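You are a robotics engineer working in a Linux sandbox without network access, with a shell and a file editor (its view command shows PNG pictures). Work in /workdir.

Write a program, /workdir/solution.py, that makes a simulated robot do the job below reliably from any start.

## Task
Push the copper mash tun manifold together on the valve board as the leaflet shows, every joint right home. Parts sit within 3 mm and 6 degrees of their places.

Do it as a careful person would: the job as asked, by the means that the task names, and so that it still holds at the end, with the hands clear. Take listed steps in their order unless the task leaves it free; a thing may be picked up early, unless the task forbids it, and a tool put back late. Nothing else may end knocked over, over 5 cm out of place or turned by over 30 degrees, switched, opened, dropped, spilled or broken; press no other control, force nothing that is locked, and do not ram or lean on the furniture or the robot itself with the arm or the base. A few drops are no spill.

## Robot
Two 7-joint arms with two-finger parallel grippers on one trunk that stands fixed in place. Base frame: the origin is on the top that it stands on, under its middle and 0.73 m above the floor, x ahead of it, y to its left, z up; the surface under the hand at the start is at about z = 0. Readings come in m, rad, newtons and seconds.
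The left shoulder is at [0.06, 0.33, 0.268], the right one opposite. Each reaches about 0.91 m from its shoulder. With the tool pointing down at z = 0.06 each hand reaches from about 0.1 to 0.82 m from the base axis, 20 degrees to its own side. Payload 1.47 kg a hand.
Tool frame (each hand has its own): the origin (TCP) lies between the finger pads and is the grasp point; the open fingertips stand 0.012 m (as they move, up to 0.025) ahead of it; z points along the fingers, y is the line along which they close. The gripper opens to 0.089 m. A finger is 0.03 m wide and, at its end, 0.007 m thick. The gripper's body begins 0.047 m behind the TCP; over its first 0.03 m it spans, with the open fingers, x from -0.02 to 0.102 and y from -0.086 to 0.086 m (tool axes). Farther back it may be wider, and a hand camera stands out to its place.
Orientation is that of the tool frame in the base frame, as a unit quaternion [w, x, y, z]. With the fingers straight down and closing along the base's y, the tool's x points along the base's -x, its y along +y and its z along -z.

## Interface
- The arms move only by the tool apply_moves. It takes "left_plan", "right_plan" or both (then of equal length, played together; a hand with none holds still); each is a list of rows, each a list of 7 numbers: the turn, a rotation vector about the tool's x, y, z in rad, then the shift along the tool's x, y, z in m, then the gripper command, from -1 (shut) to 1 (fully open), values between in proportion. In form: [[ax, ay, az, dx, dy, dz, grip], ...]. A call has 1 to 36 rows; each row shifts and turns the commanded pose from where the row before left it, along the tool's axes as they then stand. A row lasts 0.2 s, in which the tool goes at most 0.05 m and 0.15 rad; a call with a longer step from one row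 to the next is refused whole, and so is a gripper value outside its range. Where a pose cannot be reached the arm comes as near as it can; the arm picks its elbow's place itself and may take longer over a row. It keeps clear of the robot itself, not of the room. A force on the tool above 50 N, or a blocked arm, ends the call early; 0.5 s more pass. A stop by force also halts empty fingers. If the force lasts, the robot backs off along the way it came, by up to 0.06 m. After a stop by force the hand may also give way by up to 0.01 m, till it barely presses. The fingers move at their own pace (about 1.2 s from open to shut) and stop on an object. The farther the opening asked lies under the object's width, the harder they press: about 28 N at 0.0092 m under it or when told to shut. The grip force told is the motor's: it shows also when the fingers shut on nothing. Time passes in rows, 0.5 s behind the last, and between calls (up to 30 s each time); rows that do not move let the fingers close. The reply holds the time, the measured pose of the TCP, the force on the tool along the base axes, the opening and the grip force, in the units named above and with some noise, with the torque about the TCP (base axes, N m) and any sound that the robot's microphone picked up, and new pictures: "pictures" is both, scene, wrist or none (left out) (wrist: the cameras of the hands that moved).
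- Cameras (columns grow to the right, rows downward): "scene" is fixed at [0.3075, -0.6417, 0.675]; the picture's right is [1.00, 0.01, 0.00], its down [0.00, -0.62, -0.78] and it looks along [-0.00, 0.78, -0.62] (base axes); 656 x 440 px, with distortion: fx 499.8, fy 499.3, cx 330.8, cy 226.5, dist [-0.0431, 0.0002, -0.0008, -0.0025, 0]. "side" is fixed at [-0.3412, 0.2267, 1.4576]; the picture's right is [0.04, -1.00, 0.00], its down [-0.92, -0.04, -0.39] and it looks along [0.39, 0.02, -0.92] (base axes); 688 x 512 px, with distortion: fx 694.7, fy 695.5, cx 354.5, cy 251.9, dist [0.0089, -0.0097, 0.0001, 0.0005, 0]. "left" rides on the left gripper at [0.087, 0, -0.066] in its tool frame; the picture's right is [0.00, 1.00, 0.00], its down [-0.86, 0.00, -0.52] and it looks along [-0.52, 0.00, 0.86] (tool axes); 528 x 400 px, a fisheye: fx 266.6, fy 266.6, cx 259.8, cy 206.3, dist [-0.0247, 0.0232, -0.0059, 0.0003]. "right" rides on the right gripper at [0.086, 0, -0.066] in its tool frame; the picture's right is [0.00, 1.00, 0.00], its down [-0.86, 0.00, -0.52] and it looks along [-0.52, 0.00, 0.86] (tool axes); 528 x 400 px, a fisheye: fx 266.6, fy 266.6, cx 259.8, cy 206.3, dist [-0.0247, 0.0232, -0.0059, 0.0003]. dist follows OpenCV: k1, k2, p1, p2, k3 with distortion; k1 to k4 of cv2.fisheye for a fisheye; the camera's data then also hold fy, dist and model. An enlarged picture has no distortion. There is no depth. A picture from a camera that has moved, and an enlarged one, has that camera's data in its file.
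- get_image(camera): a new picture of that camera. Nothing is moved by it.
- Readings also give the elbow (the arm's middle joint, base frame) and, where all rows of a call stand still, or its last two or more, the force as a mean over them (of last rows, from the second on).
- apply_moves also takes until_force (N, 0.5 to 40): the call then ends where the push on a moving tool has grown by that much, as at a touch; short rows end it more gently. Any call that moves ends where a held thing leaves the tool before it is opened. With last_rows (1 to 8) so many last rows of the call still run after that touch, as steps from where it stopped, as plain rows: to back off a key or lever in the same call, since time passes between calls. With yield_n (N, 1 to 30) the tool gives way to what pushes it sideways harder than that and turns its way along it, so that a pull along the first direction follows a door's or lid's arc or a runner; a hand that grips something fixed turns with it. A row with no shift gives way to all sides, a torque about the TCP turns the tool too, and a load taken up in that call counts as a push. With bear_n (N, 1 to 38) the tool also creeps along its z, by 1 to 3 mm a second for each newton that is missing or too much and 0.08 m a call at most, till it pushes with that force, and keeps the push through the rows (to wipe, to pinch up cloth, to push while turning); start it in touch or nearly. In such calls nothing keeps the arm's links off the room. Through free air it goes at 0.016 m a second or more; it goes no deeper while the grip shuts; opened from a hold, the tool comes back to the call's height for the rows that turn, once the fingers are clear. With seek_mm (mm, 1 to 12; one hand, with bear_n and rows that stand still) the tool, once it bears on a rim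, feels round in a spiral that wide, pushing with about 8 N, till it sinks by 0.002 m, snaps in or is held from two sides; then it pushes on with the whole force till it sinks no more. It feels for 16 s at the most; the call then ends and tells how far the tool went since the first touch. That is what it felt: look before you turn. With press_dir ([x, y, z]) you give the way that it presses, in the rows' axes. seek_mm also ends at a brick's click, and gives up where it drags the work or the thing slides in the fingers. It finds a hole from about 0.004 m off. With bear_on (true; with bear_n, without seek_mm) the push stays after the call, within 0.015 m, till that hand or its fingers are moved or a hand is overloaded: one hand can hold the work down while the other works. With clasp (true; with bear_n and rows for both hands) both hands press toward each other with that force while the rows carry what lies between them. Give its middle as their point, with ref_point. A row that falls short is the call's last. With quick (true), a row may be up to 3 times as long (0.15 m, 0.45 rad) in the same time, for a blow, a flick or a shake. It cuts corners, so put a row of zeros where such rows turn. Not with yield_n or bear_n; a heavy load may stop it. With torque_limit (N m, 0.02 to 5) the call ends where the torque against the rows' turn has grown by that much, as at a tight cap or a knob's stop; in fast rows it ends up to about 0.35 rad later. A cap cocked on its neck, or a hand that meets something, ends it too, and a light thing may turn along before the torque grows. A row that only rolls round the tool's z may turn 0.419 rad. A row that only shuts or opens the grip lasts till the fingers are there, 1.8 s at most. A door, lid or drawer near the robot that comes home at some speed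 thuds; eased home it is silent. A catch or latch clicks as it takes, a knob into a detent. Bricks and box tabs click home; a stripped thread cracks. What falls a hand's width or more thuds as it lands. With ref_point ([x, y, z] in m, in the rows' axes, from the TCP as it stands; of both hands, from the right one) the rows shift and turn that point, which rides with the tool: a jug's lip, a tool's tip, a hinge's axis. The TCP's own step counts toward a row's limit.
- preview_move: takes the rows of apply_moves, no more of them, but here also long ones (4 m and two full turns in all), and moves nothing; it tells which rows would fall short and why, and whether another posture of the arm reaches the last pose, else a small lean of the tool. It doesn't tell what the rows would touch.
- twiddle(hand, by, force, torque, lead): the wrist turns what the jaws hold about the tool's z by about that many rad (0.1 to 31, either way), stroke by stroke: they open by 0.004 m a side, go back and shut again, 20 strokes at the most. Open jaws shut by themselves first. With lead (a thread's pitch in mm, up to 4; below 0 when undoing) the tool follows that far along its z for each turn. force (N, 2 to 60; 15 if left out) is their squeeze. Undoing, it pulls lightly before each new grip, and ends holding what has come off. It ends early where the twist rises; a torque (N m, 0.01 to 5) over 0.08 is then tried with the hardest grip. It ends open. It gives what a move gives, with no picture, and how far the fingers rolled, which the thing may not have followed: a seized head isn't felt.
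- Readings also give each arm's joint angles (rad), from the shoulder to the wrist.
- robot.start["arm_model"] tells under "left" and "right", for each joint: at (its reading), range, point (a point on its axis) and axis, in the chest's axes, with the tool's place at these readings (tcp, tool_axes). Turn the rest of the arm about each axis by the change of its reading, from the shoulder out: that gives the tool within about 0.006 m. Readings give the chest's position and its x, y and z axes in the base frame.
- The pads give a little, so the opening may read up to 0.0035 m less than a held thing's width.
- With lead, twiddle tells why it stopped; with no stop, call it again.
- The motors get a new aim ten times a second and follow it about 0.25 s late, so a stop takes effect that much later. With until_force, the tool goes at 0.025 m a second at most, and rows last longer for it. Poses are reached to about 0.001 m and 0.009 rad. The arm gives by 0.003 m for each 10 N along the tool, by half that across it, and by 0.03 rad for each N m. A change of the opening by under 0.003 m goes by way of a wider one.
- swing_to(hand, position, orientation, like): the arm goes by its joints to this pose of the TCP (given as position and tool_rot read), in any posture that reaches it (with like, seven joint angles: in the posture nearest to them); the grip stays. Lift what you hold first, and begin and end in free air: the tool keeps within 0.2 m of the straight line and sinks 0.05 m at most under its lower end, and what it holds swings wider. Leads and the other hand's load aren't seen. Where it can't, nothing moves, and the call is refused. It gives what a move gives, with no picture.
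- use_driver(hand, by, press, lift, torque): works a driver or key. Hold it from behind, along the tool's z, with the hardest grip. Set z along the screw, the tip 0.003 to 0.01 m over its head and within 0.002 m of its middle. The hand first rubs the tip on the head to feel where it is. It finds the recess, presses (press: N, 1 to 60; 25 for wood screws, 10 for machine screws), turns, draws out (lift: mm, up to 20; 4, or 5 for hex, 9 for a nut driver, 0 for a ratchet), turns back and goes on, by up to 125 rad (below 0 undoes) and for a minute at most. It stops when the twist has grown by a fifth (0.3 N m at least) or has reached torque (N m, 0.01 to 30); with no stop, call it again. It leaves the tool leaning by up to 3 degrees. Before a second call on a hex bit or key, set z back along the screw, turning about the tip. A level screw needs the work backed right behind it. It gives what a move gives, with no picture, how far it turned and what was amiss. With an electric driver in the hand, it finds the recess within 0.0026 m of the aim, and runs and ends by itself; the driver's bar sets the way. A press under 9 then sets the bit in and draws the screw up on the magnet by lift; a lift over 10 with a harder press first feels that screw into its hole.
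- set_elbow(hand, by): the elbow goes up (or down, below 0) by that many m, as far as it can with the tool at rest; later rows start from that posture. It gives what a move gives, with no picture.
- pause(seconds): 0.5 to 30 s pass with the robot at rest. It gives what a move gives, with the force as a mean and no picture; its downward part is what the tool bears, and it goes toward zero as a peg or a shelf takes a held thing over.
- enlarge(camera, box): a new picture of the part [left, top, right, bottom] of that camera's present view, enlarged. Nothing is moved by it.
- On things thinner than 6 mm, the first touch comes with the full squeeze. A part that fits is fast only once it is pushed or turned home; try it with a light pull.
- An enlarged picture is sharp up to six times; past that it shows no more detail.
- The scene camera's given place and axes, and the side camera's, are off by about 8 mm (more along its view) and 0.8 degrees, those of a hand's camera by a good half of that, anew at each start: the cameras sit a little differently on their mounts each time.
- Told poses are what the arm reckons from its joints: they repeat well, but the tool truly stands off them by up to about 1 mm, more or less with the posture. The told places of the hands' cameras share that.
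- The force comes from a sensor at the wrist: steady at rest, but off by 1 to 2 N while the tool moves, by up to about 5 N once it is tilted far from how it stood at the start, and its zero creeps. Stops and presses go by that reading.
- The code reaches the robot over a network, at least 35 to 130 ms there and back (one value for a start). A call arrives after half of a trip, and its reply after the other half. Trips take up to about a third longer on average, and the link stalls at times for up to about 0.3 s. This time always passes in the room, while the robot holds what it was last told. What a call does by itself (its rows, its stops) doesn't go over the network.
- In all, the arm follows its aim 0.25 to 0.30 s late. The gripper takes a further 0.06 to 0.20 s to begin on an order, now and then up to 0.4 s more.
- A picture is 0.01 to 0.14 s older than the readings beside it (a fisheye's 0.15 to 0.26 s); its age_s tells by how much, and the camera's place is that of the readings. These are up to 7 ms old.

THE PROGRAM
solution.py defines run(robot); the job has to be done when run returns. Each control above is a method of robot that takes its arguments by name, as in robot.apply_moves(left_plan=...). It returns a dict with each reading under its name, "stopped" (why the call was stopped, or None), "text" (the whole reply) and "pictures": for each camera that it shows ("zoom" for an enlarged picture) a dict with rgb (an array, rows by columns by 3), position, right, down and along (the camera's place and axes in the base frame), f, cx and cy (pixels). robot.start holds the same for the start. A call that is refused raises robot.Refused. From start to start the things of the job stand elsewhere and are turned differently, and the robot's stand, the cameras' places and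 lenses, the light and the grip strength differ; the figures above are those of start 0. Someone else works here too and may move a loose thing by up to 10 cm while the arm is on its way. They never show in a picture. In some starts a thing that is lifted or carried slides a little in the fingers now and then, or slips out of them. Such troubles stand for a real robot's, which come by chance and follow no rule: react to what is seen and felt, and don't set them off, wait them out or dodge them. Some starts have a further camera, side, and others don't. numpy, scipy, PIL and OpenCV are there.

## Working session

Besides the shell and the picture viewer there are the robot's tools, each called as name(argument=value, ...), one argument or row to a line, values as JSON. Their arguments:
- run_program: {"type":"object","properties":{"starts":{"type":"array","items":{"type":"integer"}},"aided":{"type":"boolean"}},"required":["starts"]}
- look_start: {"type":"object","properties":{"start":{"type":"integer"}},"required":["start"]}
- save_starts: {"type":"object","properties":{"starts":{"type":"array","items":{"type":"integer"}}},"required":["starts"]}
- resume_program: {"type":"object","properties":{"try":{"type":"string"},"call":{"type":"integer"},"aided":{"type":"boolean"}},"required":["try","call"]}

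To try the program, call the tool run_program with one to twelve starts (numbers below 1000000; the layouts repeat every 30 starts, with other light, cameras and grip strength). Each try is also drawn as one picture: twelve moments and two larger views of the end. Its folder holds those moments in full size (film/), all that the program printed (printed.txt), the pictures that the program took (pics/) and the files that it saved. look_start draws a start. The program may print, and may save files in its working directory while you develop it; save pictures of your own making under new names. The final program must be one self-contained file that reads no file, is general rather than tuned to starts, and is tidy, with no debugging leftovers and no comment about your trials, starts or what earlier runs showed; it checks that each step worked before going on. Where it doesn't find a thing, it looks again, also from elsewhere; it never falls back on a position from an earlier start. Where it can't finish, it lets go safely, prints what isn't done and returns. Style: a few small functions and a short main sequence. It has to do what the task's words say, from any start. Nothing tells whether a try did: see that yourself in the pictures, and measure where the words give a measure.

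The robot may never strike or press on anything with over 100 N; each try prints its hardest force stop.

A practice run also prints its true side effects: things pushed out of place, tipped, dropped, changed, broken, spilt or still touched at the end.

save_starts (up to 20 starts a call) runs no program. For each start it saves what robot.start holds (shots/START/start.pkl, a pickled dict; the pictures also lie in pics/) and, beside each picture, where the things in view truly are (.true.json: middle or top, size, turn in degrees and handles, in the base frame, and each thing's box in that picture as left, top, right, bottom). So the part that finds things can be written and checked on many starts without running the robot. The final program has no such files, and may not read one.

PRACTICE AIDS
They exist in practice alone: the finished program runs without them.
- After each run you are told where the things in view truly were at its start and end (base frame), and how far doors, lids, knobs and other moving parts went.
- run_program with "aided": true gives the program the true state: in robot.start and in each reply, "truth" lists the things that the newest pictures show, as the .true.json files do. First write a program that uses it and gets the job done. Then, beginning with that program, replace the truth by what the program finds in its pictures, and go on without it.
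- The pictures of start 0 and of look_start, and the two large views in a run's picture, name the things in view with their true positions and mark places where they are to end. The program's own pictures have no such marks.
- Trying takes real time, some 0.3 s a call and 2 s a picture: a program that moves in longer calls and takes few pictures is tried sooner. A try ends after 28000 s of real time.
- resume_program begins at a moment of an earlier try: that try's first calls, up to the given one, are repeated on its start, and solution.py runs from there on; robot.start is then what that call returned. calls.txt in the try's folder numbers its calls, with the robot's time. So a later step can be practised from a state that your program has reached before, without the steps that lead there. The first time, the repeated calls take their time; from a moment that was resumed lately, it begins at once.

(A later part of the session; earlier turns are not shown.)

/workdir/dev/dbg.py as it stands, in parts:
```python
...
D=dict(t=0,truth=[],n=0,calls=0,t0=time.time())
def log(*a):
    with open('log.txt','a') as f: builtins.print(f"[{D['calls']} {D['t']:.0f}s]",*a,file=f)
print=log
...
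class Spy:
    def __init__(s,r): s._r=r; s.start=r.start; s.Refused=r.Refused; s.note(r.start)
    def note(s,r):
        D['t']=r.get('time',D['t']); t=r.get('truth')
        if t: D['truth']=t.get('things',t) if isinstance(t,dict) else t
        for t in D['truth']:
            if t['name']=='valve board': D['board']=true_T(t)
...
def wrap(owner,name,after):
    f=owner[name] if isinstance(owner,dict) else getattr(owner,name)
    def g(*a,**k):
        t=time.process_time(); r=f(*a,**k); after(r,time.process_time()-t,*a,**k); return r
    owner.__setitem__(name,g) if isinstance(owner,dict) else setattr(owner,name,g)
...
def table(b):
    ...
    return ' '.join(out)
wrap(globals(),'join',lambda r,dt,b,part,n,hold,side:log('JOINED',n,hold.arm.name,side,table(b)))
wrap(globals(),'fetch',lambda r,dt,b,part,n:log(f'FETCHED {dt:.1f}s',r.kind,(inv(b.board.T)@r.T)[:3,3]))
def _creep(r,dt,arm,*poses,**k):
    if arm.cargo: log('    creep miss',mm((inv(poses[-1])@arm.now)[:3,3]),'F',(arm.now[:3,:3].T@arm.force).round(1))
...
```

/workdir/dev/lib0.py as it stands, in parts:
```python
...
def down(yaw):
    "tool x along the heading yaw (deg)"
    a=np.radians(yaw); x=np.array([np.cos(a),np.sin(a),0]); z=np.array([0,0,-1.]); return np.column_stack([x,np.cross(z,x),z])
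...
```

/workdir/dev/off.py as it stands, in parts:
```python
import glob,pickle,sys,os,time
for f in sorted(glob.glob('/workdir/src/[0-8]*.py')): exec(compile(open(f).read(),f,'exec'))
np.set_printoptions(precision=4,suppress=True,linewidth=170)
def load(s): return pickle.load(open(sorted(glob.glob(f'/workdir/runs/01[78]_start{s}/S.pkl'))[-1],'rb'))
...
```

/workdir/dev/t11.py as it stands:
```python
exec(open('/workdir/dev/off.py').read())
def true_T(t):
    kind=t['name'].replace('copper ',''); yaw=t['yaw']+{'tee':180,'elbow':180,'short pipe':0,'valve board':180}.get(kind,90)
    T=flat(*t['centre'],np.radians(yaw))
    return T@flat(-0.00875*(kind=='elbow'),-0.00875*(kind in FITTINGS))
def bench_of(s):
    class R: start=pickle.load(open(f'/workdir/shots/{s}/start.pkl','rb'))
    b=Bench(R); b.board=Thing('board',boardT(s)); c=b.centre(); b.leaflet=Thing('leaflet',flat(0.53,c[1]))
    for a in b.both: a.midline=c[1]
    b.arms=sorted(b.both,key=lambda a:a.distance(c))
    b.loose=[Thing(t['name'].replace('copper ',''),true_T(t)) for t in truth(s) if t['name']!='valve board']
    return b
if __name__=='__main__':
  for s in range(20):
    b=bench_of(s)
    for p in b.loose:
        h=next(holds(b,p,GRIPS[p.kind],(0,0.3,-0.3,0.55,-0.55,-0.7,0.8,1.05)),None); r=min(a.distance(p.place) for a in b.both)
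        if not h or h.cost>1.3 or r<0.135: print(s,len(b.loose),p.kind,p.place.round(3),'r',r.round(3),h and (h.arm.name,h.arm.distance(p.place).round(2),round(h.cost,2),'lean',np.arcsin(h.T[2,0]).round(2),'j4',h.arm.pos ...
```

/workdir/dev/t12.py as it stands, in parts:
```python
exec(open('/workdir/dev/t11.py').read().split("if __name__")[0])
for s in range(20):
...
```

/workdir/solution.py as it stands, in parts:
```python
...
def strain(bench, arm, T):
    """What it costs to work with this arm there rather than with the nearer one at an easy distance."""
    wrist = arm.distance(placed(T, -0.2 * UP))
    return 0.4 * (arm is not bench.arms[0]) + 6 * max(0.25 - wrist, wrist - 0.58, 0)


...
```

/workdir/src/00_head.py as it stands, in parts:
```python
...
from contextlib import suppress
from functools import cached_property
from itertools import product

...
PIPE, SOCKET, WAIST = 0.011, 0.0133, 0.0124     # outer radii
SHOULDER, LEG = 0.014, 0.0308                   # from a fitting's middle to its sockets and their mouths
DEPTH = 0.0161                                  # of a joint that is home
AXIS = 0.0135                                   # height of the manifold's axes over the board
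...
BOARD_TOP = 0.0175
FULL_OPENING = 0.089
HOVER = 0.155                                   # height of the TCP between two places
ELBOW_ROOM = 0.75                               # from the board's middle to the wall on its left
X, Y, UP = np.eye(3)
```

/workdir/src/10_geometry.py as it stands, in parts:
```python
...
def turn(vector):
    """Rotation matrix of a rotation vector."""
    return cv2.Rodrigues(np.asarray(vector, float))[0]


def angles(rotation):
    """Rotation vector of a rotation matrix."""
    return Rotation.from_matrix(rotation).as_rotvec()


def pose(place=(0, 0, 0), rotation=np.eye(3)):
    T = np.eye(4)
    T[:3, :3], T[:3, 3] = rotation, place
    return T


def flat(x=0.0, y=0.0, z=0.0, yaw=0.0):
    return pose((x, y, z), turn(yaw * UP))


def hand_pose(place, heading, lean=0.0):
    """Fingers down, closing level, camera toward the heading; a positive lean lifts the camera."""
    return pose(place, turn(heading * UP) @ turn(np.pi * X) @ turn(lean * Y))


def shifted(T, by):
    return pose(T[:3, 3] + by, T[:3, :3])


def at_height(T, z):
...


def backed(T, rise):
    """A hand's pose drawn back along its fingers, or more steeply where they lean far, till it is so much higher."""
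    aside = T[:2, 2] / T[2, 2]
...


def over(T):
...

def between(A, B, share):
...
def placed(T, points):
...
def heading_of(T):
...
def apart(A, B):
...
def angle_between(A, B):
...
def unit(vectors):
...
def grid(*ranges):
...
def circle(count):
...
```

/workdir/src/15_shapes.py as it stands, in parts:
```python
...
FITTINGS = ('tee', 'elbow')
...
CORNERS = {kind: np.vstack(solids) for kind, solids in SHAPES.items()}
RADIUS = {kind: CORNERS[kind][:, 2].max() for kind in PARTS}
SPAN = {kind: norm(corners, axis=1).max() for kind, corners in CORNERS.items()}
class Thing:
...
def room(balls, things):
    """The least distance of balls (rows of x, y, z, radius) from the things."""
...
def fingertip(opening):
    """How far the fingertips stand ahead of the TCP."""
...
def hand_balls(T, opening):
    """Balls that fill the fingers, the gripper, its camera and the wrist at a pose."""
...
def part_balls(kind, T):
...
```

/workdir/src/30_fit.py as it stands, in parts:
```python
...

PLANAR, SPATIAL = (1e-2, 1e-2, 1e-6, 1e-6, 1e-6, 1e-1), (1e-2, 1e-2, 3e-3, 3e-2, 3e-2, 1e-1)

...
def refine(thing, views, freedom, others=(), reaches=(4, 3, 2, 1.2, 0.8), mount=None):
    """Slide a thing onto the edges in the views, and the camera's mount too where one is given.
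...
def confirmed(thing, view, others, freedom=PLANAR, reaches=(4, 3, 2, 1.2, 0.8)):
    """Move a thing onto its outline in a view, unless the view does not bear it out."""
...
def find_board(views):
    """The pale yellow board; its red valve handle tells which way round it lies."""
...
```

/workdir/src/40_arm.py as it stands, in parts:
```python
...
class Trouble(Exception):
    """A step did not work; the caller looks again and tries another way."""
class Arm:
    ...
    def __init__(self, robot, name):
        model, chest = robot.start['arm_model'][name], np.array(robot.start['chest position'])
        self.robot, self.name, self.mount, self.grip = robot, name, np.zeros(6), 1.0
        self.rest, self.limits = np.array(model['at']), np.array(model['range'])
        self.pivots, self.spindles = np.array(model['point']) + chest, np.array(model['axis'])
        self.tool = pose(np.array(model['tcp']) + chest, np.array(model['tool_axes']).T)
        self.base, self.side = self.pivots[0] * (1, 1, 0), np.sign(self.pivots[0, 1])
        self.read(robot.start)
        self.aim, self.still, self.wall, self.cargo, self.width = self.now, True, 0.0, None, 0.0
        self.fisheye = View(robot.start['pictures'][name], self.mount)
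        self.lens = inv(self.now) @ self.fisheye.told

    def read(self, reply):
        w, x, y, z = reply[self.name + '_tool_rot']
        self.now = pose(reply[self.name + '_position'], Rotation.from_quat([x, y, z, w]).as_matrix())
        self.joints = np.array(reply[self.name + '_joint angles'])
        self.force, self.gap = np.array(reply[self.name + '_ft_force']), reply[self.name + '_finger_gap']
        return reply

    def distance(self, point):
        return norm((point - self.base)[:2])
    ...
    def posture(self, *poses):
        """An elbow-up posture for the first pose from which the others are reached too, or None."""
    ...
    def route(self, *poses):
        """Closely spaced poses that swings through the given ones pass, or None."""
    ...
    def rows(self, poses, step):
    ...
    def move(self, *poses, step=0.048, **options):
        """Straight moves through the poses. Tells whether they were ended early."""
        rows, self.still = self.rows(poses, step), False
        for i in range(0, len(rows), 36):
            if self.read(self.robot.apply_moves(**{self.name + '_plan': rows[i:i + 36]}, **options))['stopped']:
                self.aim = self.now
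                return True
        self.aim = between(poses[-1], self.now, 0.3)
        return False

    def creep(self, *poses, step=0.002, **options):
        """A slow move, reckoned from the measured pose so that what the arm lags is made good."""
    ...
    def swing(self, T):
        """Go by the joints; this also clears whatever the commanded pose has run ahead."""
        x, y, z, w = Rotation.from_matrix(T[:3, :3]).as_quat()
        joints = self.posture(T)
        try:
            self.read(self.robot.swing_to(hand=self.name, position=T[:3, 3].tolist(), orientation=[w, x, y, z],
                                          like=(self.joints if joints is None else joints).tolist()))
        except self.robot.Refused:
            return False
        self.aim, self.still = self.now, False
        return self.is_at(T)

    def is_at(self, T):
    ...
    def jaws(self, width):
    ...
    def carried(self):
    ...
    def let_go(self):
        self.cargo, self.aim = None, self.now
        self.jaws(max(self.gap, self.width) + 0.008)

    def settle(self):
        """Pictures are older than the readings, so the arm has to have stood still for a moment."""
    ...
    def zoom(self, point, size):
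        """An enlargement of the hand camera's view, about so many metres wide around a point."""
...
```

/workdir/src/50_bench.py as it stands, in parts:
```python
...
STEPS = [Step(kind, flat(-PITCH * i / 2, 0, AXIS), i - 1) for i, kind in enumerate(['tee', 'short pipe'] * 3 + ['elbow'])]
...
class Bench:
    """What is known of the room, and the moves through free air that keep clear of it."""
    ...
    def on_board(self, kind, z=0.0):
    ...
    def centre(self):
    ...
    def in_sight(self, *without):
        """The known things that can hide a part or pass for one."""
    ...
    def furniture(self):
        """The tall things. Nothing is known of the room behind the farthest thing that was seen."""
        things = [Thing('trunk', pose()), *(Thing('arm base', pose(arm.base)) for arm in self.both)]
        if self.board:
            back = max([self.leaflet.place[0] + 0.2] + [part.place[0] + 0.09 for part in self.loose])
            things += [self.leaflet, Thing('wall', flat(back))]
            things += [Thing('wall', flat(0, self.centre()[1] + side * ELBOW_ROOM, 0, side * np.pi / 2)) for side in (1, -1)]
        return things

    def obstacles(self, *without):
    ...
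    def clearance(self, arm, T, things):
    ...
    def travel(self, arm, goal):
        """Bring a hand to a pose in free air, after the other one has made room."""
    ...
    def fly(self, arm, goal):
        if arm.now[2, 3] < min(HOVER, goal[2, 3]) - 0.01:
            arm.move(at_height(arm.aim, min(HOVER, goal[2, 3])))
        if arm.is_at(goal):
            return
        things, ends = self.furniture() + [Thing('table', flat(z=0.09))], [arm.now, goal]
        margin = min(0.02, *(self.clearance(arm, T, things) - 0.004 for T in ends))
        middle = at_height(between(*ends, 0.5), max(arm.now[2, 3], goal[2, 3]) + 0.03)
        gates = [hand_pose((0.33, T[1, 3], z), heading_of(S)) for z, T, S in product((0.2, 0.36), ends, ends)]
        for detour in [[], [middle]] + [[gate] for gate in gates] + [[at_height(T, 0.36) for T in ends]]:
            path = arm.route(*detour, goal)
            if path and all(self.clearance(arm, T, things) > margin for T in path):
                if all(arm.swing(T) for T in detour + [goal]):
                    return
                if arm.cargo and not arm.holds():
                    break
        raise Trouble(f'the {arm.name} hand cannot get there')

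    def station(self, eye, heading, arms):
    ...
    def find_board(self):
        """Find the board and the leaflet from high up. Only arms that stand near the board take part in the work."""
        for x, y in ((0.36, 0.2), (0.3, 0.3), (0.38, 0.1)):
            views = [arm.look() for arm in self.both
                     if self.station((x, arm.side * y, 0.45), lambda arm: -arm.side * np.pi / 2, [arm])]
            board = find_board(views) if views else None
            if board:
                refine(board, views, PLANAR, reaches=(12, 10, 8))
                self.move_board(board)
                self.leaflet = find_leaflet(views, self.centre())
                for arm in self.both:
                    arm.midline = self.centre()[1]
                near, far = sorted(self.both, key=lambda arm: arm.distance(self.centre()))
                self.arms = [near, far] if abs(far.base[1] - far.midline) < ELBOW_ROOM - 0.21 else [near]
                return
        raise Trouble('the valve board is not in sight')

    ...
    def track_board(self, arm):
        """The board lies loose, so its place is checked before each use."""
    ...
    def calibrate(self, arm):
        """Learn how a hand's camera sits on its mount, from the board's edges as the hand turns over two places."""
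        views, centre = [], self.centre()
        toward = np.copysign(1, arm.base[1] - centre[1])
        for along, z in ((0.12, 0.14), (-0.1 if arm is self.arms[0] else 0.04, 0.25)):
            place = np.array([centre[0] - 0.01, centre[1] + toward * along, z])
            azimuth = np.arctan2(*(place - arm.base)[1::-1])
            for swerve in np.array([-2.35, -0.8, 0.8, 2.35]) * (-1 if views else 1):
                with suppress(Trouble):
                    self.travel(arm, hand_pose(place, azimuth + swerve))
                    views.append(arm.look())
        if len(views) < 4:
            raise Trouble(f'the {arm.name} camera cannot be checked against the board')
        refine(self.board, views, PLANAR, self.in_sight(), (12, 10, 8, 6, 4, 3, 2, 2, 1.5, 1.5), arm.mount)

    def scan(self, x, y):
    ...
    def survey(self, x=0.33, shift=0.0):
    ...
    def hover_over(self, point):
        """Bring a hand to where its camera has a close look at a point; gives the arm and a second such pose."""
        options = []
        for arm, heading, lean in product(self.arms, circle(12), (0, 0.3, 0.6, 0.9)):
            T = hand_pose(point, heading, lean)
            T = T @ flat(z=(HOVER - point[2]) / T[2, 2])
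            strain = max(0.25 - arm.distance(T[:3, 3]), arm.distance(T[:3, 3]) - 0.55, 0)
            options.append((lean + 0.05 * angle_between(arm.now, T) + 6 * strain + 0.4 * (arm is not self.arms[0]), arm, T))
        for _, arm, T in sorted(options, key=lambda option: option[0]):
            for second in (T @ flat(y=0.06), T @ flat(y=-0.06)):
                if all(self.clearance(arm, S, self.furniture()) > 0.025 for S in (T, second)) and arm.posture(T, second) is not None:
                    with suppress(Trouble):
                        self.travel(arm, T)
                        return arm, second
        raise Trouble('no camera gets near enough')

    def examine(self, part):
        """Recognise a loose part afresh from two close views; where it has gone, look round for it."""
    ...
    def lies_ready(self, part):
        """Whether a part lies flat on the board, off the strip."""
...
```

```bash
cd /workdir && python3 - <<'E'
def sub(f,a,b):
    s=open(f).read(); assert s.count(a)==1,(f,a,s.count(a)); open(f,'w').write(s.replace(a,b))
f='src/40_arm.py'
sub(f,"""        self.read(robot.start)
        self.aim, self.still, self.wall, self.cargo, self.width = self.now, True, 0.0, None, 0.0
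""","""        self.still, self.wall, self.cargo, self.width, self.origin = True, 0.0, None, 0.0, None
        self.read(robot.start)
        self.aim = self.now
""")
sub(f,"""        return reply

    def distance""","""        stopped = reply.get('stopped') or ''
        if stopped:
            self.aim = self.now
        if self.cargo and 'left the tool' in stopped:
            raise Trouble(f'the {self.cargo.kind} has slipped')
        return bool(stopped)

    def distance""")
sub(f,"""            if self.read(self.robot.apply_moves(**{self.name + '_plan': rows[i:i + 36]}, **options))['stopped']:
                self.aim = self.now
                return True
""","""            if self.read(self.robot.apply_moves(**{self.name + '_plan': rows[i:i + 36]}, **options)):
                return True
""")
sub(f,"""        joints = self.posture(T)
        try:""","""        joints, self.still = self.posture(T), False
        try:""")
sub(f,"        self.aim, self.still = self.now, False\n        return self.is_at(T)","        self.aim = self.now\n        return self.is_at(T)")
sub(f,"""        self.jaws(max(self.gap, self.width) + 0.008)
""","""        self.jaws(max(self.gap, self.width) + 0.008)
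        self.move(over(self.aim))
""")

f='src/50_bench.py'
sub(f,"""            things += [self.leaflet, Thing('wall', flat(back))]
            things += [Thing('wall', flat(0, self.centre()[1] + side * ELBOW_ROOM, 0, side * np.pi / 2)) for side in (1, -1)]
""","""            things += [self.leaflet, Thing('wall', flat(back)), Thing('wall', flat(0, self.both[0].wall, 0, np.pi / 2))]
""")
sub(f,"""            arm.move(at_height(arm.aim, min(HOVER, goal[2, 3])))
""","""            arm.move(backed(arm.aim, min(HOVER, goal[2, 3]) - arm.aim[2, 3]))
""")
sub(f,"""        for detour in [[], [middle]] + [[gate] for gate in gates] + [[at_height(T, 0.36) for T in ends]]:
            path = arm.route(*detour, goal)
            if path and all(self.clearance(arm, T, things) > margin for T in path):
                if all(arm.swing(T) for T in detour + [goal]):
                    return
                if arm.cargo and not arm.holds():
                    break
        raise Trouble(f'the {arm.name} hand cannot get there')
""","""        detours = [[], [middle]] + [[gate] for gate in gates] + [[at_height(T, 0.36) for T in ends]]
        clear = (detour for detour in detours
                 if (path := arm.route(*detour, goal)) and all(self.clearance(arm, T, things) > margin for T in path))
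        if not any(all(arm.swing(T) for T in detour + [goal]) for detour in islice(clear, 2)):
            self.misses.append((arm, goal))
            raise Trouble(f'the {arm.name} hand cannot get there')

    def setbacks(self, arm, T):
        \"\"\"A cost for going again to a hovering pose that has not led anywhere in this step.\"\"\"
        return sum(0.6 + 0.6 * (arm is other) for other, S in self.misses if apart(T, S) < 0.025 and angle_between(T, S) < 0.4)
""")
sub(f,'''        """Find the board and the leaflet from high up. Only arms that stand near the board take part in the work."""''','''        """Find the board and the leaflet from high up."""''')
sub(f,"""                    arm.midline = self.centre()[1]
                near, far = sorted(self.both, key=lambda arm: arm.distance(self.centre()))
                self.arms = [near, far] if abs(far.base[1] - far.midline) < ELBOW_ROOM - 0.21 else [near]
                return
""","""                    arm.wall = self.centre()[1] + ELBOW_ROOM
                self.arms = sorted(self.arms, key=lambda arm: arm.distance(self.centre()))
                return
""")
sub(f,"""        views, centre = [], self.centre()
        toward = np.copysign(1, arm.base[1] - centre[1])
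        for along, z in ((0.12, 0.14), (-0.1 if arm is self.arms[0] else 0.04, 0.25)):
""","""        views, centre, near = [], self.centre(), arm is self.arms[0]
        toward = np.copysign(1, arm.base[1] - centre[1])
        for along, z in ((0.12, 0.14), (-0.1, 0.25)) if near else ((0.19, 0.14), (0.1, 0.25)):
""")
sub(f,"""        refine(self.board, views, PLANAR, self.in_sight(), (12, 10, 8, 6, 4, 3, 2, 2, 1.5, 1.5), arm.mount)
""","""        board, freedom = (self.board, PLANAR) if near else (Thing('board', self.board.T), SLIDING)
        refine(board, views, freedom, self.in_sight(), (12, 10, 8, 6, 4, 3, 2, 2, 1.5, 1.5), arm.mount)
""")
sub(f,"""        for arm, heading, lean in product(self.arms, circle(12), (0, 0.3, 0.6, 0.9)):""","""        for arm, heading, lean in product(self.arms, circle(12), (0, 0.3, 0.6, 0.9, -0.3, -0.55)):""")
sub(f,"""            strain = max(0.25 - arm.distance(T[:3, 3]), arm.distance(T[:3, 3]) - 0.55, 0)
            options.append((lean + 0.05 * angle_between(arm.now, T) + 6 * strain + 0.4 * (arm is not self.arms[0]), arm, T))
""","""            options.append((max(lean, -2 * lean) + 0.05 * angle_between(arm.now, T) + self.strain(arm, T), arm, T))
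""")
sub(f,"""                if all(self.clearance(arm, S, self.furniture()) > 0.025 for S in (T, second)) and arm.posture(T, second) is not None:
""","""                free = min(self.clearance(arm, S, self.furniture()) for S in (T, second))
                if free > 0.015 and arm.posture(T, second) is not None and not self.setbacks(arm, T):
""")
sub(f,"""    def setbacks(self, arm, T):""","""    def strain(self, arm, T):
        \"\"\"What it costs to work with this arm there rather than with the nearer one at an easy distance.\"\"\"
        wrist = arm.distance(placed(T, -0.2 * UP))
        return 0.4 * (arm is not self.arms[0]) + 6 * max(0.25 - wrist, wrist - 0.56, 0)

    def setbacks(self, arm, T):""")
sub('src/00_head.py',"from functools import cached_property\nfrom itertools import product","from functools import cache, cached_property\nfrom itertools import islice, product")
sub('src/30_fit.py',"PLANAR, SPATIAL = (1e-2, 1e-2, 1e-6, 1e-6, 1e-6, 1e-1), (1e-2, 1e-2, 3e-3, 3e-2, 3e-2, 1e-1)","""# How freely a fit may shift and turn a thing, along and about the base's axes.
SLIDING = (1e-2, 1e-2, 1e-6, 1e-6, 1e-6, 1e-6)
PLANAR = (1e-2, 1e-2, 1e-6, 1e-6, 1e-6, 1e-1)
SPATIAL = (1e-2, 1e-2, 3e-3, 3e-2, 3e-2, 1e-1)""")
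sub('dev/t11.py',"a.midline=c[1]","a.wall=c[1]+ELBOW_ROOM")
E
cat > src/60_grip.py <<'E'


# ---------------------------------------------------------------- gripping and moving parts
# A grip closes at a point of the part, either square to a round leg or along a fixed axis.
# Each part's first grip is the one that leaves its joint free.

Grip = namedtuple('Grip', 'cost point axis round width')
ACROSS, OFFSET = LEG + SOCKET, (LEG - SOCKET) / 2
GRIPS = {
    'tee': [Grip(0, OFFSET * Y, Y, False, ACROSS), Grip(0.3, 0 * X, X, False, 2 * LEG), Grip(0.3, 0.005 * Y, UP, False, 2 * SOCKET)]
    + [Grip(0.6, 0.031 * leg, leg, True, 2 * SOCKET) for leg in (X, -X, Y)],
    'elbow': [Grip(0, 0.01 * leg + OFFSET * other, other, False, ACROSS) for leg, other in ((X, Y), (Y, X))]
    + [Grip(0.3, 0.007 * (X + Y), UP, False, 2 * SOCKET), Grip(0.3, OFFSET * (X + Y), unit(X - Y), False, 2 ** 0.5 * ACROSS)]
    + [Grip(0.6, 0.031 * leg, leg, True, 2 * SOCKET) for leg in (X, Y)],
    'short pipe': [Grip(20 * abs(at), at * X, X, True, 2 * PIPE) for at in (-0.012, 0, 0.012, -0.024, 0.024)]
    + [Grip(0.4 + 30 * abs(at), at * Y, X, False, 0.0456) for at in (0, 0.008, -0.008)],
    'drilled pipe': [Grip(10 * abs(at), at * X, X, True, 2 * PIPE) for at in (0.03, 0, -0.03, 0.05, -0.05, 0.07, -0.07)],
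    'stop end': [Grip(40 * abs(at), at * X, X, True, 2 * SOCKET) for at in (0, 0.008, -0.008)]
    + [Grip(0.4 + 30 * abs(at), at * Y, X, False, 0.0216) for at in (0, 0.008, -0.008)],
}
LEANS = (0, 0.3, -0.3, 0.55, -0.55, 0.8, 1.05)
Hold = namedtuple('Hold', 'cost arm T width opening')


def gripping_pose(part, grip, sense, lean):
    """The hand's pose for a grip, with the pads' lower corner a little below the point gripped."""
    axis = part.T[:3, :3] @ grip.axis
    y = sense * (unit(np.cross(UP + 1e-6 * Y, axis)) if grip.round else axis)
    z = unit(y * y[2] - UP)
    R = np.column_stack([np.cross(y, z), y, z]) @ turn(lean * Y)
    depth = 0.0085 if part.kind in FITTINGS or lean else 0.0075
    inward = min(0.015, 0.5 * depth / max(abs(np.sin(lean)), 1e-6))
    on_pad = (np.sign(lean) * (inward - 0.015), 0, fingertip(grip.width) - (depth - inward * abs(np.sin(lean))) / np.cos(lean))
    return pose(placed(part.T, grip.point) - R @ on_pad, R)


def way_down(T):
    return [backed(T, rise) for rise in (0, 0.015, 0.03, 0.06, 0.09, 0.12)]


def reaches(arm, *poses):
    return arm.posture(over(poses[0]), *poses) is not None


def holds(bench, part, grips, leans, *without):
    """The ways in which a hand can come down on a part and grip it, the best first."""
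    things, options = bench.obstacles(part, *without), []
    floor = Thing('table', flat(z=max(0, placed(part.T, CORNERS[part.kind])[:, 2].min() - 0.001)))
    for grip, sense, lean in product(grips, (1, -1), leans):
        if not grip.round and abs(part.T[2, :3] @ grip.axis) > 0.6:
            continue
        T = gripping_pose(part, grip, sense, lean)
        for spare in (0.012, 0.006):
            free = min(room(hand_balls(S, grip.width + spare), things) for S in way_down(T))
            if free > 0.001 and room(hand_balls(T, grip.width + spare), [floor, part]) > 0.001:
                cost = grip.cost + 0.8 * abs(lean) + 2 * abs(T[2, 1]) + 0.002 / spare + 0.002 / free
                options += [Hold(cost + bench.strain(arm, T) + bench.setbacks(arm, over(T)), arm, T, grip.width, grip.width + spare)
                            for arm in bench.arms]
                break
    return (hold for hold in sorted(options, key=lambda hold: hold.cost) if reaches(hold.arm, hold.T))


def descend(bench, arm, T):
    """Come down to a pose: briskly over the board, whose things are known, and elsewhere feeling the way."""
    known = room(np.array([[*T[:2, 3], 0, 0]]), [bench.on_board('slab')]) < 0
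    if arm.move(T, **({} if known else {'until_force': 6})) or not arm.is_at(T):
        raise Trouble('the hand met something on its way down')


def grasp(bench, part, hold):
    """Grip a part after a last look at it, and note how it sits in the hand."""
    arm, relative = hold.arm, inv(part.T) @ hold.T
    bench.travel(arm, over(hold.T))
    bench.misses.append((arm, over(hold.T)))
    arm.grip = 2 * max(hold.opening, 0.05) / FULL_OPENING - 1
    descend(bench, arm, backed(hold.T, 0.05))
    if not confirmed(part, arm.zoom(part.place, 2 * SPAN[part.kind] + 0.03), bench.in_sight()):
        raise Trouble(f'the {part.kind} has moved')
    arm.jaws(hold.opening)
    T = part.T @ relative
    arm.creep(backed(T, 0.024), step=0.01)
    arm.creep(T, step=0.004, until_force=5)
    if apart(arm.now, T) > 0.003:
        raise Trouble('a finger landed on something')
    arm.jaws(hold.width - 0.012)
    off = inv(T) @ arm.now       # the jaws centre the part between them; the rest of the arm's error stays
    off = pose(off[:3, 3] * (1, 0, 1), turn(angles(off[:3, :3]) * Y))
    arm.width, arm.origin = hold.width, arm.now
    if not arm.holds():
        arm.let_go()
        raise Trouble(f'the fingers missed the {part.kind}')
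    arm.cargo = Thing(part.kind, inv(relative @ off))
    bench.loose.remove(part)


def release(bench, arm):
    """Let go of the cargo where it is and draw back."""
    bench.loose += arm.carried()
    arm.let_go()


def lift(bench, arm):
    """Raise the cargo, unless something holds it down."""
    arm.creep(backed(arm.origin, 0.004))
    if arm.move(backed(arm.origin, 0.02), step=0.005, until_force=5):
        arm.move(arm.origin, step=0.004)
        release(bench, arm)
        raise Trouble('the part does not come up with the hand')
    arm.move(over(arm.aim))


def resting_places(bench, part, seat):
    """Free places on the board where a part can lie flat, the nearest to its seat first."""
    things, places = [thing for thing in bench.obstacles(part) if thing.kind not in ('slab', 'strip')], []
    for x, y, yaw in grid(np.arange(-0.205, 0.12, 0.045), (0.062, 0.148), circle(4)):
        T = bench.board.T @ flat(x, y, RADIUS[part.kind], yaw)
        balls = part_balls(part.kind, T)
        if room(balls, things) > 0.012 and room(balls * (1, 1, 0, 0), [bench.on_board('strip', -BOARD_TOP)]) > 0.004:
            places.append((3 * apart(T, seat) + 0.15 * angle_between(T, seat), Thing(part.kind, T)))
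    return [place for _, place in sorted(places, key=lambda place: place[0])]


def laying_pose(bench, part, hold, rest):
    """The hand's pose that lays a held part at a pose of rest, and how far the part then drops; or None."""
    relative = inv(part.T) @ hold.T
    bottom = part_balls(part.kind, rest)[:, 2].min()
    lowest = min(bottom, hand_balls(rest @ relative, hold.opening)[:, 2:].dot((1, -1)).min())
    T = shifted(rest @ relative, (BOARD_TOP - lowest) * UP)
    if T[2, 2] > -0.42 or not reaches(hold.arm, T):
        return None
    things = [thing for thing in bench.obstacles(part) if thing.kind != 'slab']
    balls = [np.vstack([hand_balls(S, hold.opening), part_balls(part.kind, S @ inv(relative))]) for S in way_down(T)]
    return (T, bottom - lowest) if min(room(each, things) for each in balls) > 0.003 else None


def plan_fetch(bench, part, number):
    """The best grip on a part and the hand's pose that lays it flat where it can be taken to its seat; or None.

    A part that stands or leans may be let go with a share of its tilt left, so that it topples flat.
    """
    places, options = resting_places(bench, part, bench.board.T @ STEPS[number].seat), []
    usable = cache(lambda place: joining_hold(bench, place, number, part) is not None)
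    hinge = part.tilt * unit(np.cross(UP, part.T[:3, 2])) @ part.T[:3, :3]
    for hold in holds(bench, part, GRIPS[part.kind], LEANS):
        if any(option[0] < hold.cost + 0.3 for option in options):
            break
        for share in (0, 0.3, 0.6) if part.tilt > 0.3 else (0,):
            for place in places:
                if laying := laying_pose(bench, part, hold, place.T @ pose(rotation=turn(share * hinge))):
                    T, drop = laying
                    cost = hold.cost + 300 * drop + 3 * share * part.tilt + 3 * (not usable(place))
                    options.append((cost + bench.setbacks(hold.arm, over(T)), hold, T))
                    if usable(place) and not bench.setbacks(hold.arm, over(T)):
                        break
    return min(options, key=lambda option: option[0])[1:] if options else None


def fetch(bench, part, hold, T):
    """Carry a part to the board and lay it down there."""
    arm, relative = hold.arm, inv(bench.board.T) @ T
    grasp(bench, part, hold)
    lift(bench, arm)
    bench.travel(arm, over(T))
    bench.track_board(arm)
    T = bench.board.T @ relative
    descend(bench, arm, backed(T, 0.018))
    arm.move(shifted(T, -0.006 * UP), step=0.002, until_force=3)
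    release(bench, arm)


def put_back(bench, arm):
    """Set the cargo down where it came from, feeling the way, or else right below the hand."""
    with suppress(Trouble):
        bench.travel(arm, over(arm.origin))
    with suppress(Trouble):
        home = arm.is_at(over(arm.origin))
        arm.move(shifted(arm.origin, -0.003 * UP) if home else at_height(arm.now, 0.02), step=0.004, until_force=4)
    release(bench, arm)


def pushing_pose(part, way, heading, lean):
    """Shut fingers just behind a part, with their tips at the height of its middle."""
    T = hand_pose((0, 0, 0), heading, lean)
    balls = hand_balls(T, 0)[:, :3]
    tips = balls[balls[:, 2] < balls[:, 2].min() + 0.012]
    T = shifted(T, part.place - (*tips.mean(0)[:2], tips[:, 2].min() + 0.001))
    behind = (placed(part.T, CORNERS[part.kind]) @ way).min() - ((tips + T[:3, 3]) @ way).max()
    return shifted(T, (behind - 0.006) * way)


def shove(bench, part):
    """Push a part that no grip reaches out into the open, by the shortest way that is free."""
    things = bench.obstacles(part)
    snug = min(room(part_balls(part.kind, part.T), things), 0) - 0.001
    for length, bearing in product((0.025, 0.05, 0.09, 0.13), heading_of(part.T) + circle(8)):
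        way, shares = turn(bearing * UP) @ X, np.linspace(0, 1, 7)
        end = Thing(part.kind, shifted(part.T, length * way))
        free = min(room(part_balls(part.kind, between(part.T, end.T, share)), things) for share in shares) > snug
        if not (free and 0.08 < end.place[0] < 0.55 and any(hold.cost < 1.6 for hold in holds(bench, end, GRIPS[part.kind], LEANS, part))):
            continue
        for lean, arm, heading in product((0, 0.55, -0.55), bench.arms, bearing + circle(4)):
            start = pushing_pose(part, way, heading, lean)
            goal = shifted(start, (length + 0.006) * way)
            path = way_down(start) + [between(start, goal, share) for share in shares] + way_down(goal)
            if min(room(hand_balls(T, 0), things) for T in path) > 0.002 and not bench.setbacks(arm, over(start)) and reaches(arm, start, goal):
                bench.travel(arm, over(start))
                bench.misses.append((arm, over(start)))
                arm.jaws(0)
                if arm.move(start, until_force=5) or not arm.is_at(start):
                    raise Trouble('the hand met something on its way down')
                arm.move(goal, step=0.004, until_force=8)
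                part.T = shifted(part.T, max((arm.now - start)[:3, 3] @ way - 0.006, 0) * way)
                arm.move(shifted(arm.aim, -0.004 * way), over(shifted(arm.aim, -0.004 * way)))
                arm.jaws(0.05)
                return
    raise Trouble(f'no grip on the {part.kind} is free')
E
cat > src/70_join.py <<'E'


# ---------------------------------------------------------------- joining

# A joint has little play, so the part comes at it askew, hooks its leading edge and then straightens.
# Rows: how far its nose is past the mouth (mm), how far aside (mm), how far turned (degrees).
HOOK = np.array([(-8, 3, 20), (-3.6, 3, 20), (-1.6, 2.5, 20), (-1.6, -1.4, 20), (1.6, -1.4, 12), (4.6, -0.7, 0), (8, 0, 0)])
SAG = pose((0, 0, -0.0007), turn(-0.047 * Y))       # of a short pipe that is held at one end only


def nose(kind):
    return CORNERS[kind][:, 0].max()


def mouth_of(bench, number):
    """Where the joint for a step begins, as its host truly lies; its axes are those of the step's seat."""
    step = STEPS[number]
    mouth = step.seat @ flat(nose(step.kind) - DEPTH)
    host = bench.fitted[step.host].T @ inv(STEPS[step.host].seat) if step.host >= 0 else bench.board.T
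    height = AXIS if step.kind in ('drilled pipe', 'stop end') else SOCKET - 0.0002
    return flat(*(host @ mouth)[:2, 3], BOARD_TOP + height, heading_of(bench.board.T @ mouth))


def standoff(bench, number):
    """Where a part is held while it is measured against its joint."""
    return mouth_of(bench, number) @ flat(-0.016 - nose(STEPS[number].kind), 0, 0.012)


def entry(bench, number, side):
    """The poses that take a part into its joint's mouth."""
    kind, mouth = STEPS[number].kind, mouth_of(bench, number)
    aside = side if kind.endswith('pipe') else -side
    return [mouth @ flat(past, aside * off, 0, side * yaw) @ flat(-nose(kind)) for past, off, yaw in HOOK * (1e-3, 1e-3, np.pi / 180)]


def depth_in(bench, part, number):
    """How deep a part is in the joint of a step; 0 if it is not in it."""
    T = inv(mouth_of(bench, number)) @ part.T
    tip = placed(T, nose(part.kind) * X)
    return tip[0] if T[0, 0] > 0.93 and norm(tip[1:]) < 0.004 and 0.002 < tip[0] < DEPTH + 0.005 else 0


def joining_hold(bench, part, number, *without):
    """A grip on a part that lies on the board with which it can be put in, and the side to come from; or None."""
    seat, things, options = bench.board.T @ STEPS[number].seat, bench.obstacles(part, *without), []
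    others = [thing for thing in bench.in_sight(part, bench.fitted.get(STEPS[number].host), *without) if thing.kind != 'stub']
    leeway = {side: min(room(part_balls(part.kind, T), others) for T in entry(bench, number, side)) for side in (1, -1)}
    sides = [side for side in sorted(leeway, key=lambda side: -min(leeway[side], 0.01)) if leeway[side] > 0.002]
    for hold in holds(bench, part, GRIPS[part.kind][:1], (0, 0.25, 0.5, -0.25), *without):
        relative = inv(part.T) @ hold.T
        cost = hold.cost + bench.strain(hold.arm, seat @ relative) + 1 - relative[0, 0] - 2 * min(hold.T[2, 0], 0)
        for side in sides if all(cost < option[0] for option in options) else ():
            poses = [T @ relative for T in [standoff(bench, number), *entry(bench, number, side), seat]]
            if min(room(hand_balls(T, hold.opening), things) for T in poses) > 0.0015 and reaches(hold.arm, *poses):
                options.append((cost, hold, side))
                break
    return options[-1][1:] if options else None


def line_up(bench, arm, number):
    """Hold the cargo before its joint and measure both in one picture."""
    bench.travel(arm, over(standoff(bench, number) @ inv(arm.cargo.T)))
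    bench.track_board(arm)
    descend(bench, arm, backed(standoff(bench, number) @ inv(arm.cargo.T), 0.01))
    arm.creep(standoff(bench, number) @ inv(arm.cargo.T), step=0.01)
    view, part = arm.zoom(mouth_of(bench, number)[:3, 3], 0.13), arm.carried()[0]
    if not confirmed(part, view, bench.in_sight()) or apart(part.T, arm.carried()[0].T) > 0.002:
        raise Trouble(f'the {part.kind} has slipped in the fingers')
    host = bench.fitted.get(STEPS[number].host) or bench.on_board('stub', AXIS)
    if not confirmed(host, view, bench.in_sight() + [part], reaches=(3, 2, 1.2, 0.8)):
        raise Trouble('the joint is not where it should be')


def hook_in(bench, arm, number, side):
    """Feel the cargo into its joint. Where it catches, back out the same way and tell so."""
    path = [T @ inv(arm.cargo.T) for T in entry(bench, number, side)]
    arm.creep(shifted(path[0], 0.004 * UP), step=0.004)
    arm.creep(path[0])
    if not arm.creep(*path[1:], step=0.0012, until_force=10):
        return True
    reached = min(range(len(path)), key=lambda i: apart(path[i], arm.now))
    arm.move(*path[max(reached - 1, 0)::-1], step=0.002)
    return False


def push_home(bench, arm, number):
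    """Push the cargo along its seat's line to the stop, let go, and measure how it lies."""
    kind, seat = STEPS[number].kind, bench.board.T @ STEPS[number].seat
    mouth = mouth_of(bench, number)
    along = (inv(seat) @ mouth)[0, 3] + DEPTH - nose(kind)
    goal = at_height(seat @ flat(max(along, 0) + 0.001), mouth[2, 3])
    arm.creep(goal @ inv(arm.cargo.T), step=0.001, until_force=8)
    release(bench, arm)
    part = bench.loose[-1]
    part.T = flat(*part.place[:2], BOARD_TOP + AXIS, heading_of(part.T)) @ (SAG if kind == 'short pipe' else flat())
    bench.track_board(arm)
    view = arm.zoom((mouth[:3, 3] + part.place) / 2, 2 * SPAN[kind] + 0.08)
    if STEPS[number].host >= 0:
        confirmed(bench.fitted[STEPS[number].host], view, bench.in_sight())
    if not confirmed(part, view, bench.in_sight()) or not depth_in(bench, part, number):
        raise Trouble(f'the {kind} did not go in')
    bench.fitted[number] = bench.loose.pop()


def join(bench, part, number, hold, side):
    """Take a part from the board and push it onto its joint."""
    grasp(bench, part, hold)
    lift(bench, hold.arm)
    for _ in range(2):
        line_up(bench, hold.arm, number)
        if hook_in(bench, hold.arm, number, side):
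            return push_home(bench, hold.arm, number)
    raise Trouble(f'the {part.kind} catches on the rim')
E
cat > src/90_main.py <<'E'


# ---------------------------------------------------------------- the job

ATTEMPTS = 14


def next_part(bench, kind):
    """The loose part of a kind that is nearest to hand; the table is searched anew if none is known."""
    for x, shift in ((0.33, 0), (0.25, 0.1), (0.42, -0.1), (None, None)):
        parts = [part for part in bench.loose if part.kind == kind]
        if parts:
            return min(parts, key=lambda part: norm(part.place - bench.centre()) - bench.lies_ready(part))
        if x:
            bench.survey(x, shift)
    raise Trouble(f'no loose {kind} is in sight')


def advance(bench, number):
    """Bring the part for a step one stage on: out into the open, onto the board, or into its joint."""
    part = bench.examine(next_part(bench, STEPS[number].kind))
    if way := bench.lies_ready(part) and joining_hold(bench, part, number):
        join(bench, part, number, *way)
    elif way := plan_fetch(bench, part, number):
        fetch(bench, part, *way)
    else:
        shove(bench, part)


def recover(bench):
    """Empty the hands after a setback, and look for a part that has fallen out of one."""
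    for arm in bench.both:
        if arm.cargo:
            arm.move(arm.now, arm.now, arm.now)
            if arm.holds():
                put_back(bench, arm)
            else:
                arm.let_go()
                bench.survey()


def fit(bench, number):
    bench.misses.clear()
    for _ in range(ATTEMPTS):
        try:
            advance(bench, number)
        except Trouble as trouble:
            print(f'Step {number + 1}: {trouble}.')
            recover(bench)
        if number in bench.fitted:
            return
    raise Trouble(f'the {STEPS[number].kind} of step {number + 1} could not be fitted')


def prepare(bench):
    bench.find_board()
    bench.calibrate(bench.arms[0])
    try:
        bench.calibrate(bench.arms[1])
    except Trouble:
        bench.arms = bench.arms[:1]
    bench.survey()


def run(robot):
    bench = Bench(robot)
    try:
        prepare(bench)
        for number in range(len(STEPS)):
            fit(bench, number)
    except Trouble as trouble:
        print(f'Not done: {trouble}. {len(bench.fitted)} of {len(STEPS)} parts are fitted.')
E
python3 - <<'E'
f='/workdir/dev/dbg.py'
s=open(f).read()
s=s.replace("""wrap(globals(),'join',lambda r,dt,b,part,n,hold,side:log('JOINED',n,hold.arm.name,side,table(b)))
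wrap(globals(),'fetch',lambda r,dt,b,part,n:log(f'FETCHED {dt:.1f}s',r.kind,(inv(b.board.T)@r.T)[:3,3]))
""","""def checkpoint(b):
    arms={a.name:{k:v for k,v in a.__dict__.items() if k not in('robot','fisheye','cargo')} for a in b.both}
    th=lambda t:(t.kind,t.T)
    os.makedirs('ck',exist_ok=True)
    pickle.dump(dict(arms=arms,order=[a.name for a in b.arms],board=th(b.board),leaflet=th(b.leaflet),loose=[th(t) for t in b.loose],fitted={n:th(t) for n,t in b.fitted.items()},start=D['start'],calls=D['calls']),open(f"ck/{D['calls']}.pkl",'wb'))
def _join(r,dt,b,part,n,hold,side): log('JOINED',n,hold.arm.name,side,table(b)); checkpoint(b)
wrap(globals(),'join',_join)
def _fetch(r,dt,b,part,hold,T): log('FETCHED',part.kind,(inv(b.board.T)@b.loose[-1].T)[:3,3]); checkpoint(b)
wrap(globals(),'fetch',_fetch)
wrap(globals(),'plan_fetch',lambda r,dt,b,part,n:log(f'  plan {dt:.1f}s',r and f'{r[0].arm.name} cost {r[0].cost:.2f} w {r[0].width:.3f} z {r[0].T[:3,2].round(2)} lay z {r[1][:3,2].round(2)}'))
wrap(globals(),'shove',lambda r,dt,b,part:log(f'SHOVED {dt:.1f}s',part.kind,part.place))
def _prep(r,dt,b): log('PREPARED',[a.name for a in b.arms],len(b.loose)); checkpoint(b)
wrap(globals(),'prepare',_prep)
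if 'RESUME' in globals():
    ck=pickle.load(open(RESUME,'rb')); _init=Bench.__init__
    def init(b,robot):
        now=robot.start; robot.start=ck['start']; _init(b,robot); robot.start=now; D['start']=ck['start']; D['calls']=ck['calls']
        for a in b.both: a.__dict__.update(ck['arms'][a.name]); a.still=False
        b.arms=[a for n in ck['order'] for a in b.both if a.name==n]
        b.board,b.leaflet=Thing(*ck['board']),Thing(*ck['leaflet']); b.loose=[Thing(*t) for t in ck['loose']]; b.fitted={n:Thing(*t) for n,t in ck['fitted'].items()}
    Bench.__init__=init; prepare=lambda b:None
    _fit=fit; fit=lambda b,n:None if n in b.fitted or n>=globals().get('LAST',99) else _fit(b,n)
""")
s=s.replace("def __init__(s,r): s._r=r; s.start=r.start; s.Refused=r.Refused; s.note(r.start)","def __init__(s,r): s._r=r; s.start=r.start; s.Refused=r.Refused; s.note(r.start); D['start']=r.start")
open(f,'w').write(s)
E
sed -i 's#src/\[0-8\]\*.py#src/[0-9]*.py#' dev/off.py
cat > dev/t13.py <<'E'
exec(open('/workdir/dev/t11.py').read().split("if __name__")[0])
for s in map(int,sys.argv[1:]) if sys.argv[1:] else range(20):
    b=bench_of(s); worst=0
    for n,step in enumerate(STEPS):
        p=min((p for p in b.loose if p.kind==step.kind),key=lambda p:norm(p.place-b.centre()))
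        t=time.time(); w=plan_fetch(b,p,n); dt=time.time()-t; worst=max(worst,dt)
        if w:
            place=Thing(p.kind,w[1]@inv(w[0].T)@p.T); j=joining_hold(b,place,n,p); loc=inv(b.board.T)@place.T
        if not w or not j or w[0].cost>1.3 or s==0: print(s,n,p.kind,p.place.round(3),f'{dt:.1f}s',w and (w[0].arm.name,round(w[0].cost,2),w[0].width,loc[:2,3].round(3),round(heading_of(loc),1),j and (j[0].arm.name,j[1],round(j[0].cost,2))))
        b.loose.remove(p); b.fitted[n]=Thing(p.kind,b.board.T@step.seat)
    print('  ',s,'worst',round(worst,1),flush=True)
E
sh dev/mk.sh && (python3 dev/t13.py 0 1 2 3 4 5 6 7 8 9 > /tmp/a.txt 2>&1 & python3 dev/t13.py 10 11 12 13 14 15 16 17 18 19 > /tmp/b.txt 2>&1; wait; cat /tmp/a.txt /tmp/b.txt | sed 's/np.float64//g; s/array//g')
```

```text
0 0 tee [0.348 0.003 0.023] 0.6s ('left', (0.54), 0.0616, ([-0.07 ,  0.062]), (0.0), ('left', 1, (0.63)))
0 1 short pipe [0.124 0.176 0.011] 0.9s ('right', (0.64), 0.022, ([-0.07 ,  0.062]), (0.0), ('left', 1, (0.89)))
0 2 tee [0.151 0.032 0.014] 0.6s ('left', (0.25), 0.0441, ([-0.07 ,  0.062]), (0.0), ('left', 1, (0.63)))
0 3 short pipe [ 0.51  -0.086  0.011] 0.7s ('left', (0.48), 0.022, ([-0.115,  0.062]), (-0.0), ('left', 1, (0.89)))
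0 4 tee [ 0.141 -0.175  0.014] 0.6s ('left', (0.23), 0.0441, ([-0.16 ,  0.062]), (0.0), ('left', 1, (0.63)))
0 5 short pipe [ 0.374 -0.128  0.02 ] 0.6s ('left', (0.23), 0.022, ([-0.205,  0.062]), (0.0), ('left', 1, (0.89)))
0 6 elbow [ 0.348 -0.22   0.017] 0.6s ('left', (0.47), 0.0441, ([-0.205,  0.062]), (0.0), ('left', 1, (0.63)))
0 7 drilled pipe [0.388 0.553 0.02 ] 0.8s ('left', (0.3), 0.022, ([-0.07 ,  0.148]), (0.0), ('right', 1, (1.82)))
0 8 drilled pipe [0.173 0.55  0.011] 0.9s ('left', (0.26), 0.022, ([-0.115,  0.062]), (-0.0), ('left', 1, (1.49)))
0 9 drilled pipe [0.388 0.605 0.02 ] 0.7s ('left', (0.23), 0.022, ([-0.205,  0.148]), (0.0), ('left', 1, (0.95)))
0 10 drilled pipe [0.402 0.748 0.011] 0.6s ('left', (0.47), 0.022, ([0.11 , 0.148]), (-0.0), ('left', 1, (0.99)))
0 11 stop end [0.133 0.502 0.014] 0.6s ('left', (0.47), 0.0266, ([0.065, 0.148]), (-1.6), ('left', 1, (0.72)))
0 12 stop end [0.515 0.548 0.014] 0.7s ('left', (0.23), 0.0266, ([-0.115,  0.148]), (0.0), ('left', 1, (0.8)))
0 13 stop end [0.204 0.661 0.014] 0.5s ('left', (0.23), 0.0266, ([-0.115,  0.148]), (0.0), ('left', 1, (0.47)))
0 14 stop end [0.25  0.733 0.014] 0.5s ('left', (0.23), 0.0266, ([-0.115,  0.062]), (0.0), ('left', 1, (0.47)))
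   0 worst 0.9
   1 worst 0.8
   2 worst 0.9
   3 worst 1.2
4 10 drilled pipe [0.348 0.58  0.011] 0.8s None
   4 worst 0.9
   5 worst 0.9
6 3 short pipe [ 0.1   -0.44   0.011] 1.0s ('right', (1.42), 0.0456, ([-0.115,  0.062]), (1.6), ('right', 1, (0.89)))
   6 worst 1.3
   7 worst 0.9
8 2 tee [ 0.06  -0.428  0.014] 0.8s ('right', (1.4), 0.0616, ([-0.07 ,  0.062]), (-0.0), ('right', -1, (0.63)))
8 7 drilled pipe [ 0.368 -0.062  0.011] 0.8s None
   8 worst 0.8
9 13 stop end [0.059 0.254 0.014] 0.7s None
   9 worst 0.8
   10 worst 0.9
11 10 drilled pipe [0.392 0.657 0.011] 0.6s None
11 13 stop end [0.101 0.422 0.014] 0.9s ('left', (2.1), 0.0266, ([0.065, 0.148]), (0.0), ('left', 1, (0.75)))
   11 worst 0.9
   12 worst 0.8
13 1 short pipe [ 0.154 -0.267  0.011] 1.0s ('right', (1.38), 0.0456, ([-0.025,  0.062]), (-0.0), ('right', 1, (0.89)))
   13 worst 1.0
   14 worst 0.8
   15 worst 0.9
   16 worst 0.8
17 4 tee [ 0.144 -0.401  0.014] 0.7s ('right', (1.59), 0.0616, ([-0.16 ,  0.062]), (0.0), ('left', 1, (0.63)))
   17 worst 0.8
   18 worst 0.8
   19 worst 0.9
```

```bash
cd /workdir && sed -i 's/(0.062, 0.148), circle(4)/(0.062, 0.155), circle(4)/' src/60_grip.py && cat > /tmp/t.py <<'E'
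exec(open('/workdir/dev/t11.py').read().split("if __name__")[0])
for s in (4,11):
    b=bench_of(s)
    for n,step in enumerate(STEPS[:11]):
        p=min((p for p in b.loose if p.kind==step.kind),key=lambda p:norm(p.place-b.centre()))
        if n==10:
            print(s,b.board.place,heading_of(b.board.T),p.place,heading_of(p.T))
            pl=resting_places(b,p,b.board.T@step.seat); print([( (inv(b.board.T)@q.T)[:2,3].round(3).tolist(),round(heading_of(inv(b.board.T)@q.T),1)) for q in pl])
            for h in list(holds(b,p,GRIPS[p.kind],LEANS))[:5]: print(h.arm.name,round(h.cost,2),[laying_pose(b,p,h,q.T) is not None for q in pl])
            print([ (o.kind,o.place) for o in b.loose if apart(o.T,p.T)<0.1])
            print(plan_fetch(b,p,n) is not None)
        b.loose.remove(p); b.fitted[n]=Thing(p.kind,b.board.T@step.seat)
E
python3 /tmp/t.py
```

```text
4 [0.4256 0.0996 0.0175] 1.5707963267948966 [0.348 0.58  0.011] -2.146754979953025
[([0.065, 0.155], np.float64(-1.6)), ([0.11, 0.155], np.float64(-1.6)), ([0.065, 0.155], np.float64(1.6)), ([0.11, 0.155], np.float64(1.6))]
left 0.23 [True, True, True, True]
left 0.47 [True, False, False, False]
left 0.47 [False, False, True, True]
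left 0.47 [True, True, False, False]
left 0.53 [True, False, True, True]
[('drilled pipe', array([0.348, 0.58 , 0.011])), ('stop end', array([0.265, 0.562, 0.014]))]
True
11 [0.4276 0.2167 0.0175] 1.6231562043547265 [0.392 0.657 0.011] 0.0
[]
left 0.23 []
left 0.23 []
left 0.47 []
left 0.47 []
left 0.47 []
[('drilled pipe', array([0.392, 0.657, 0.011]))]
False
```

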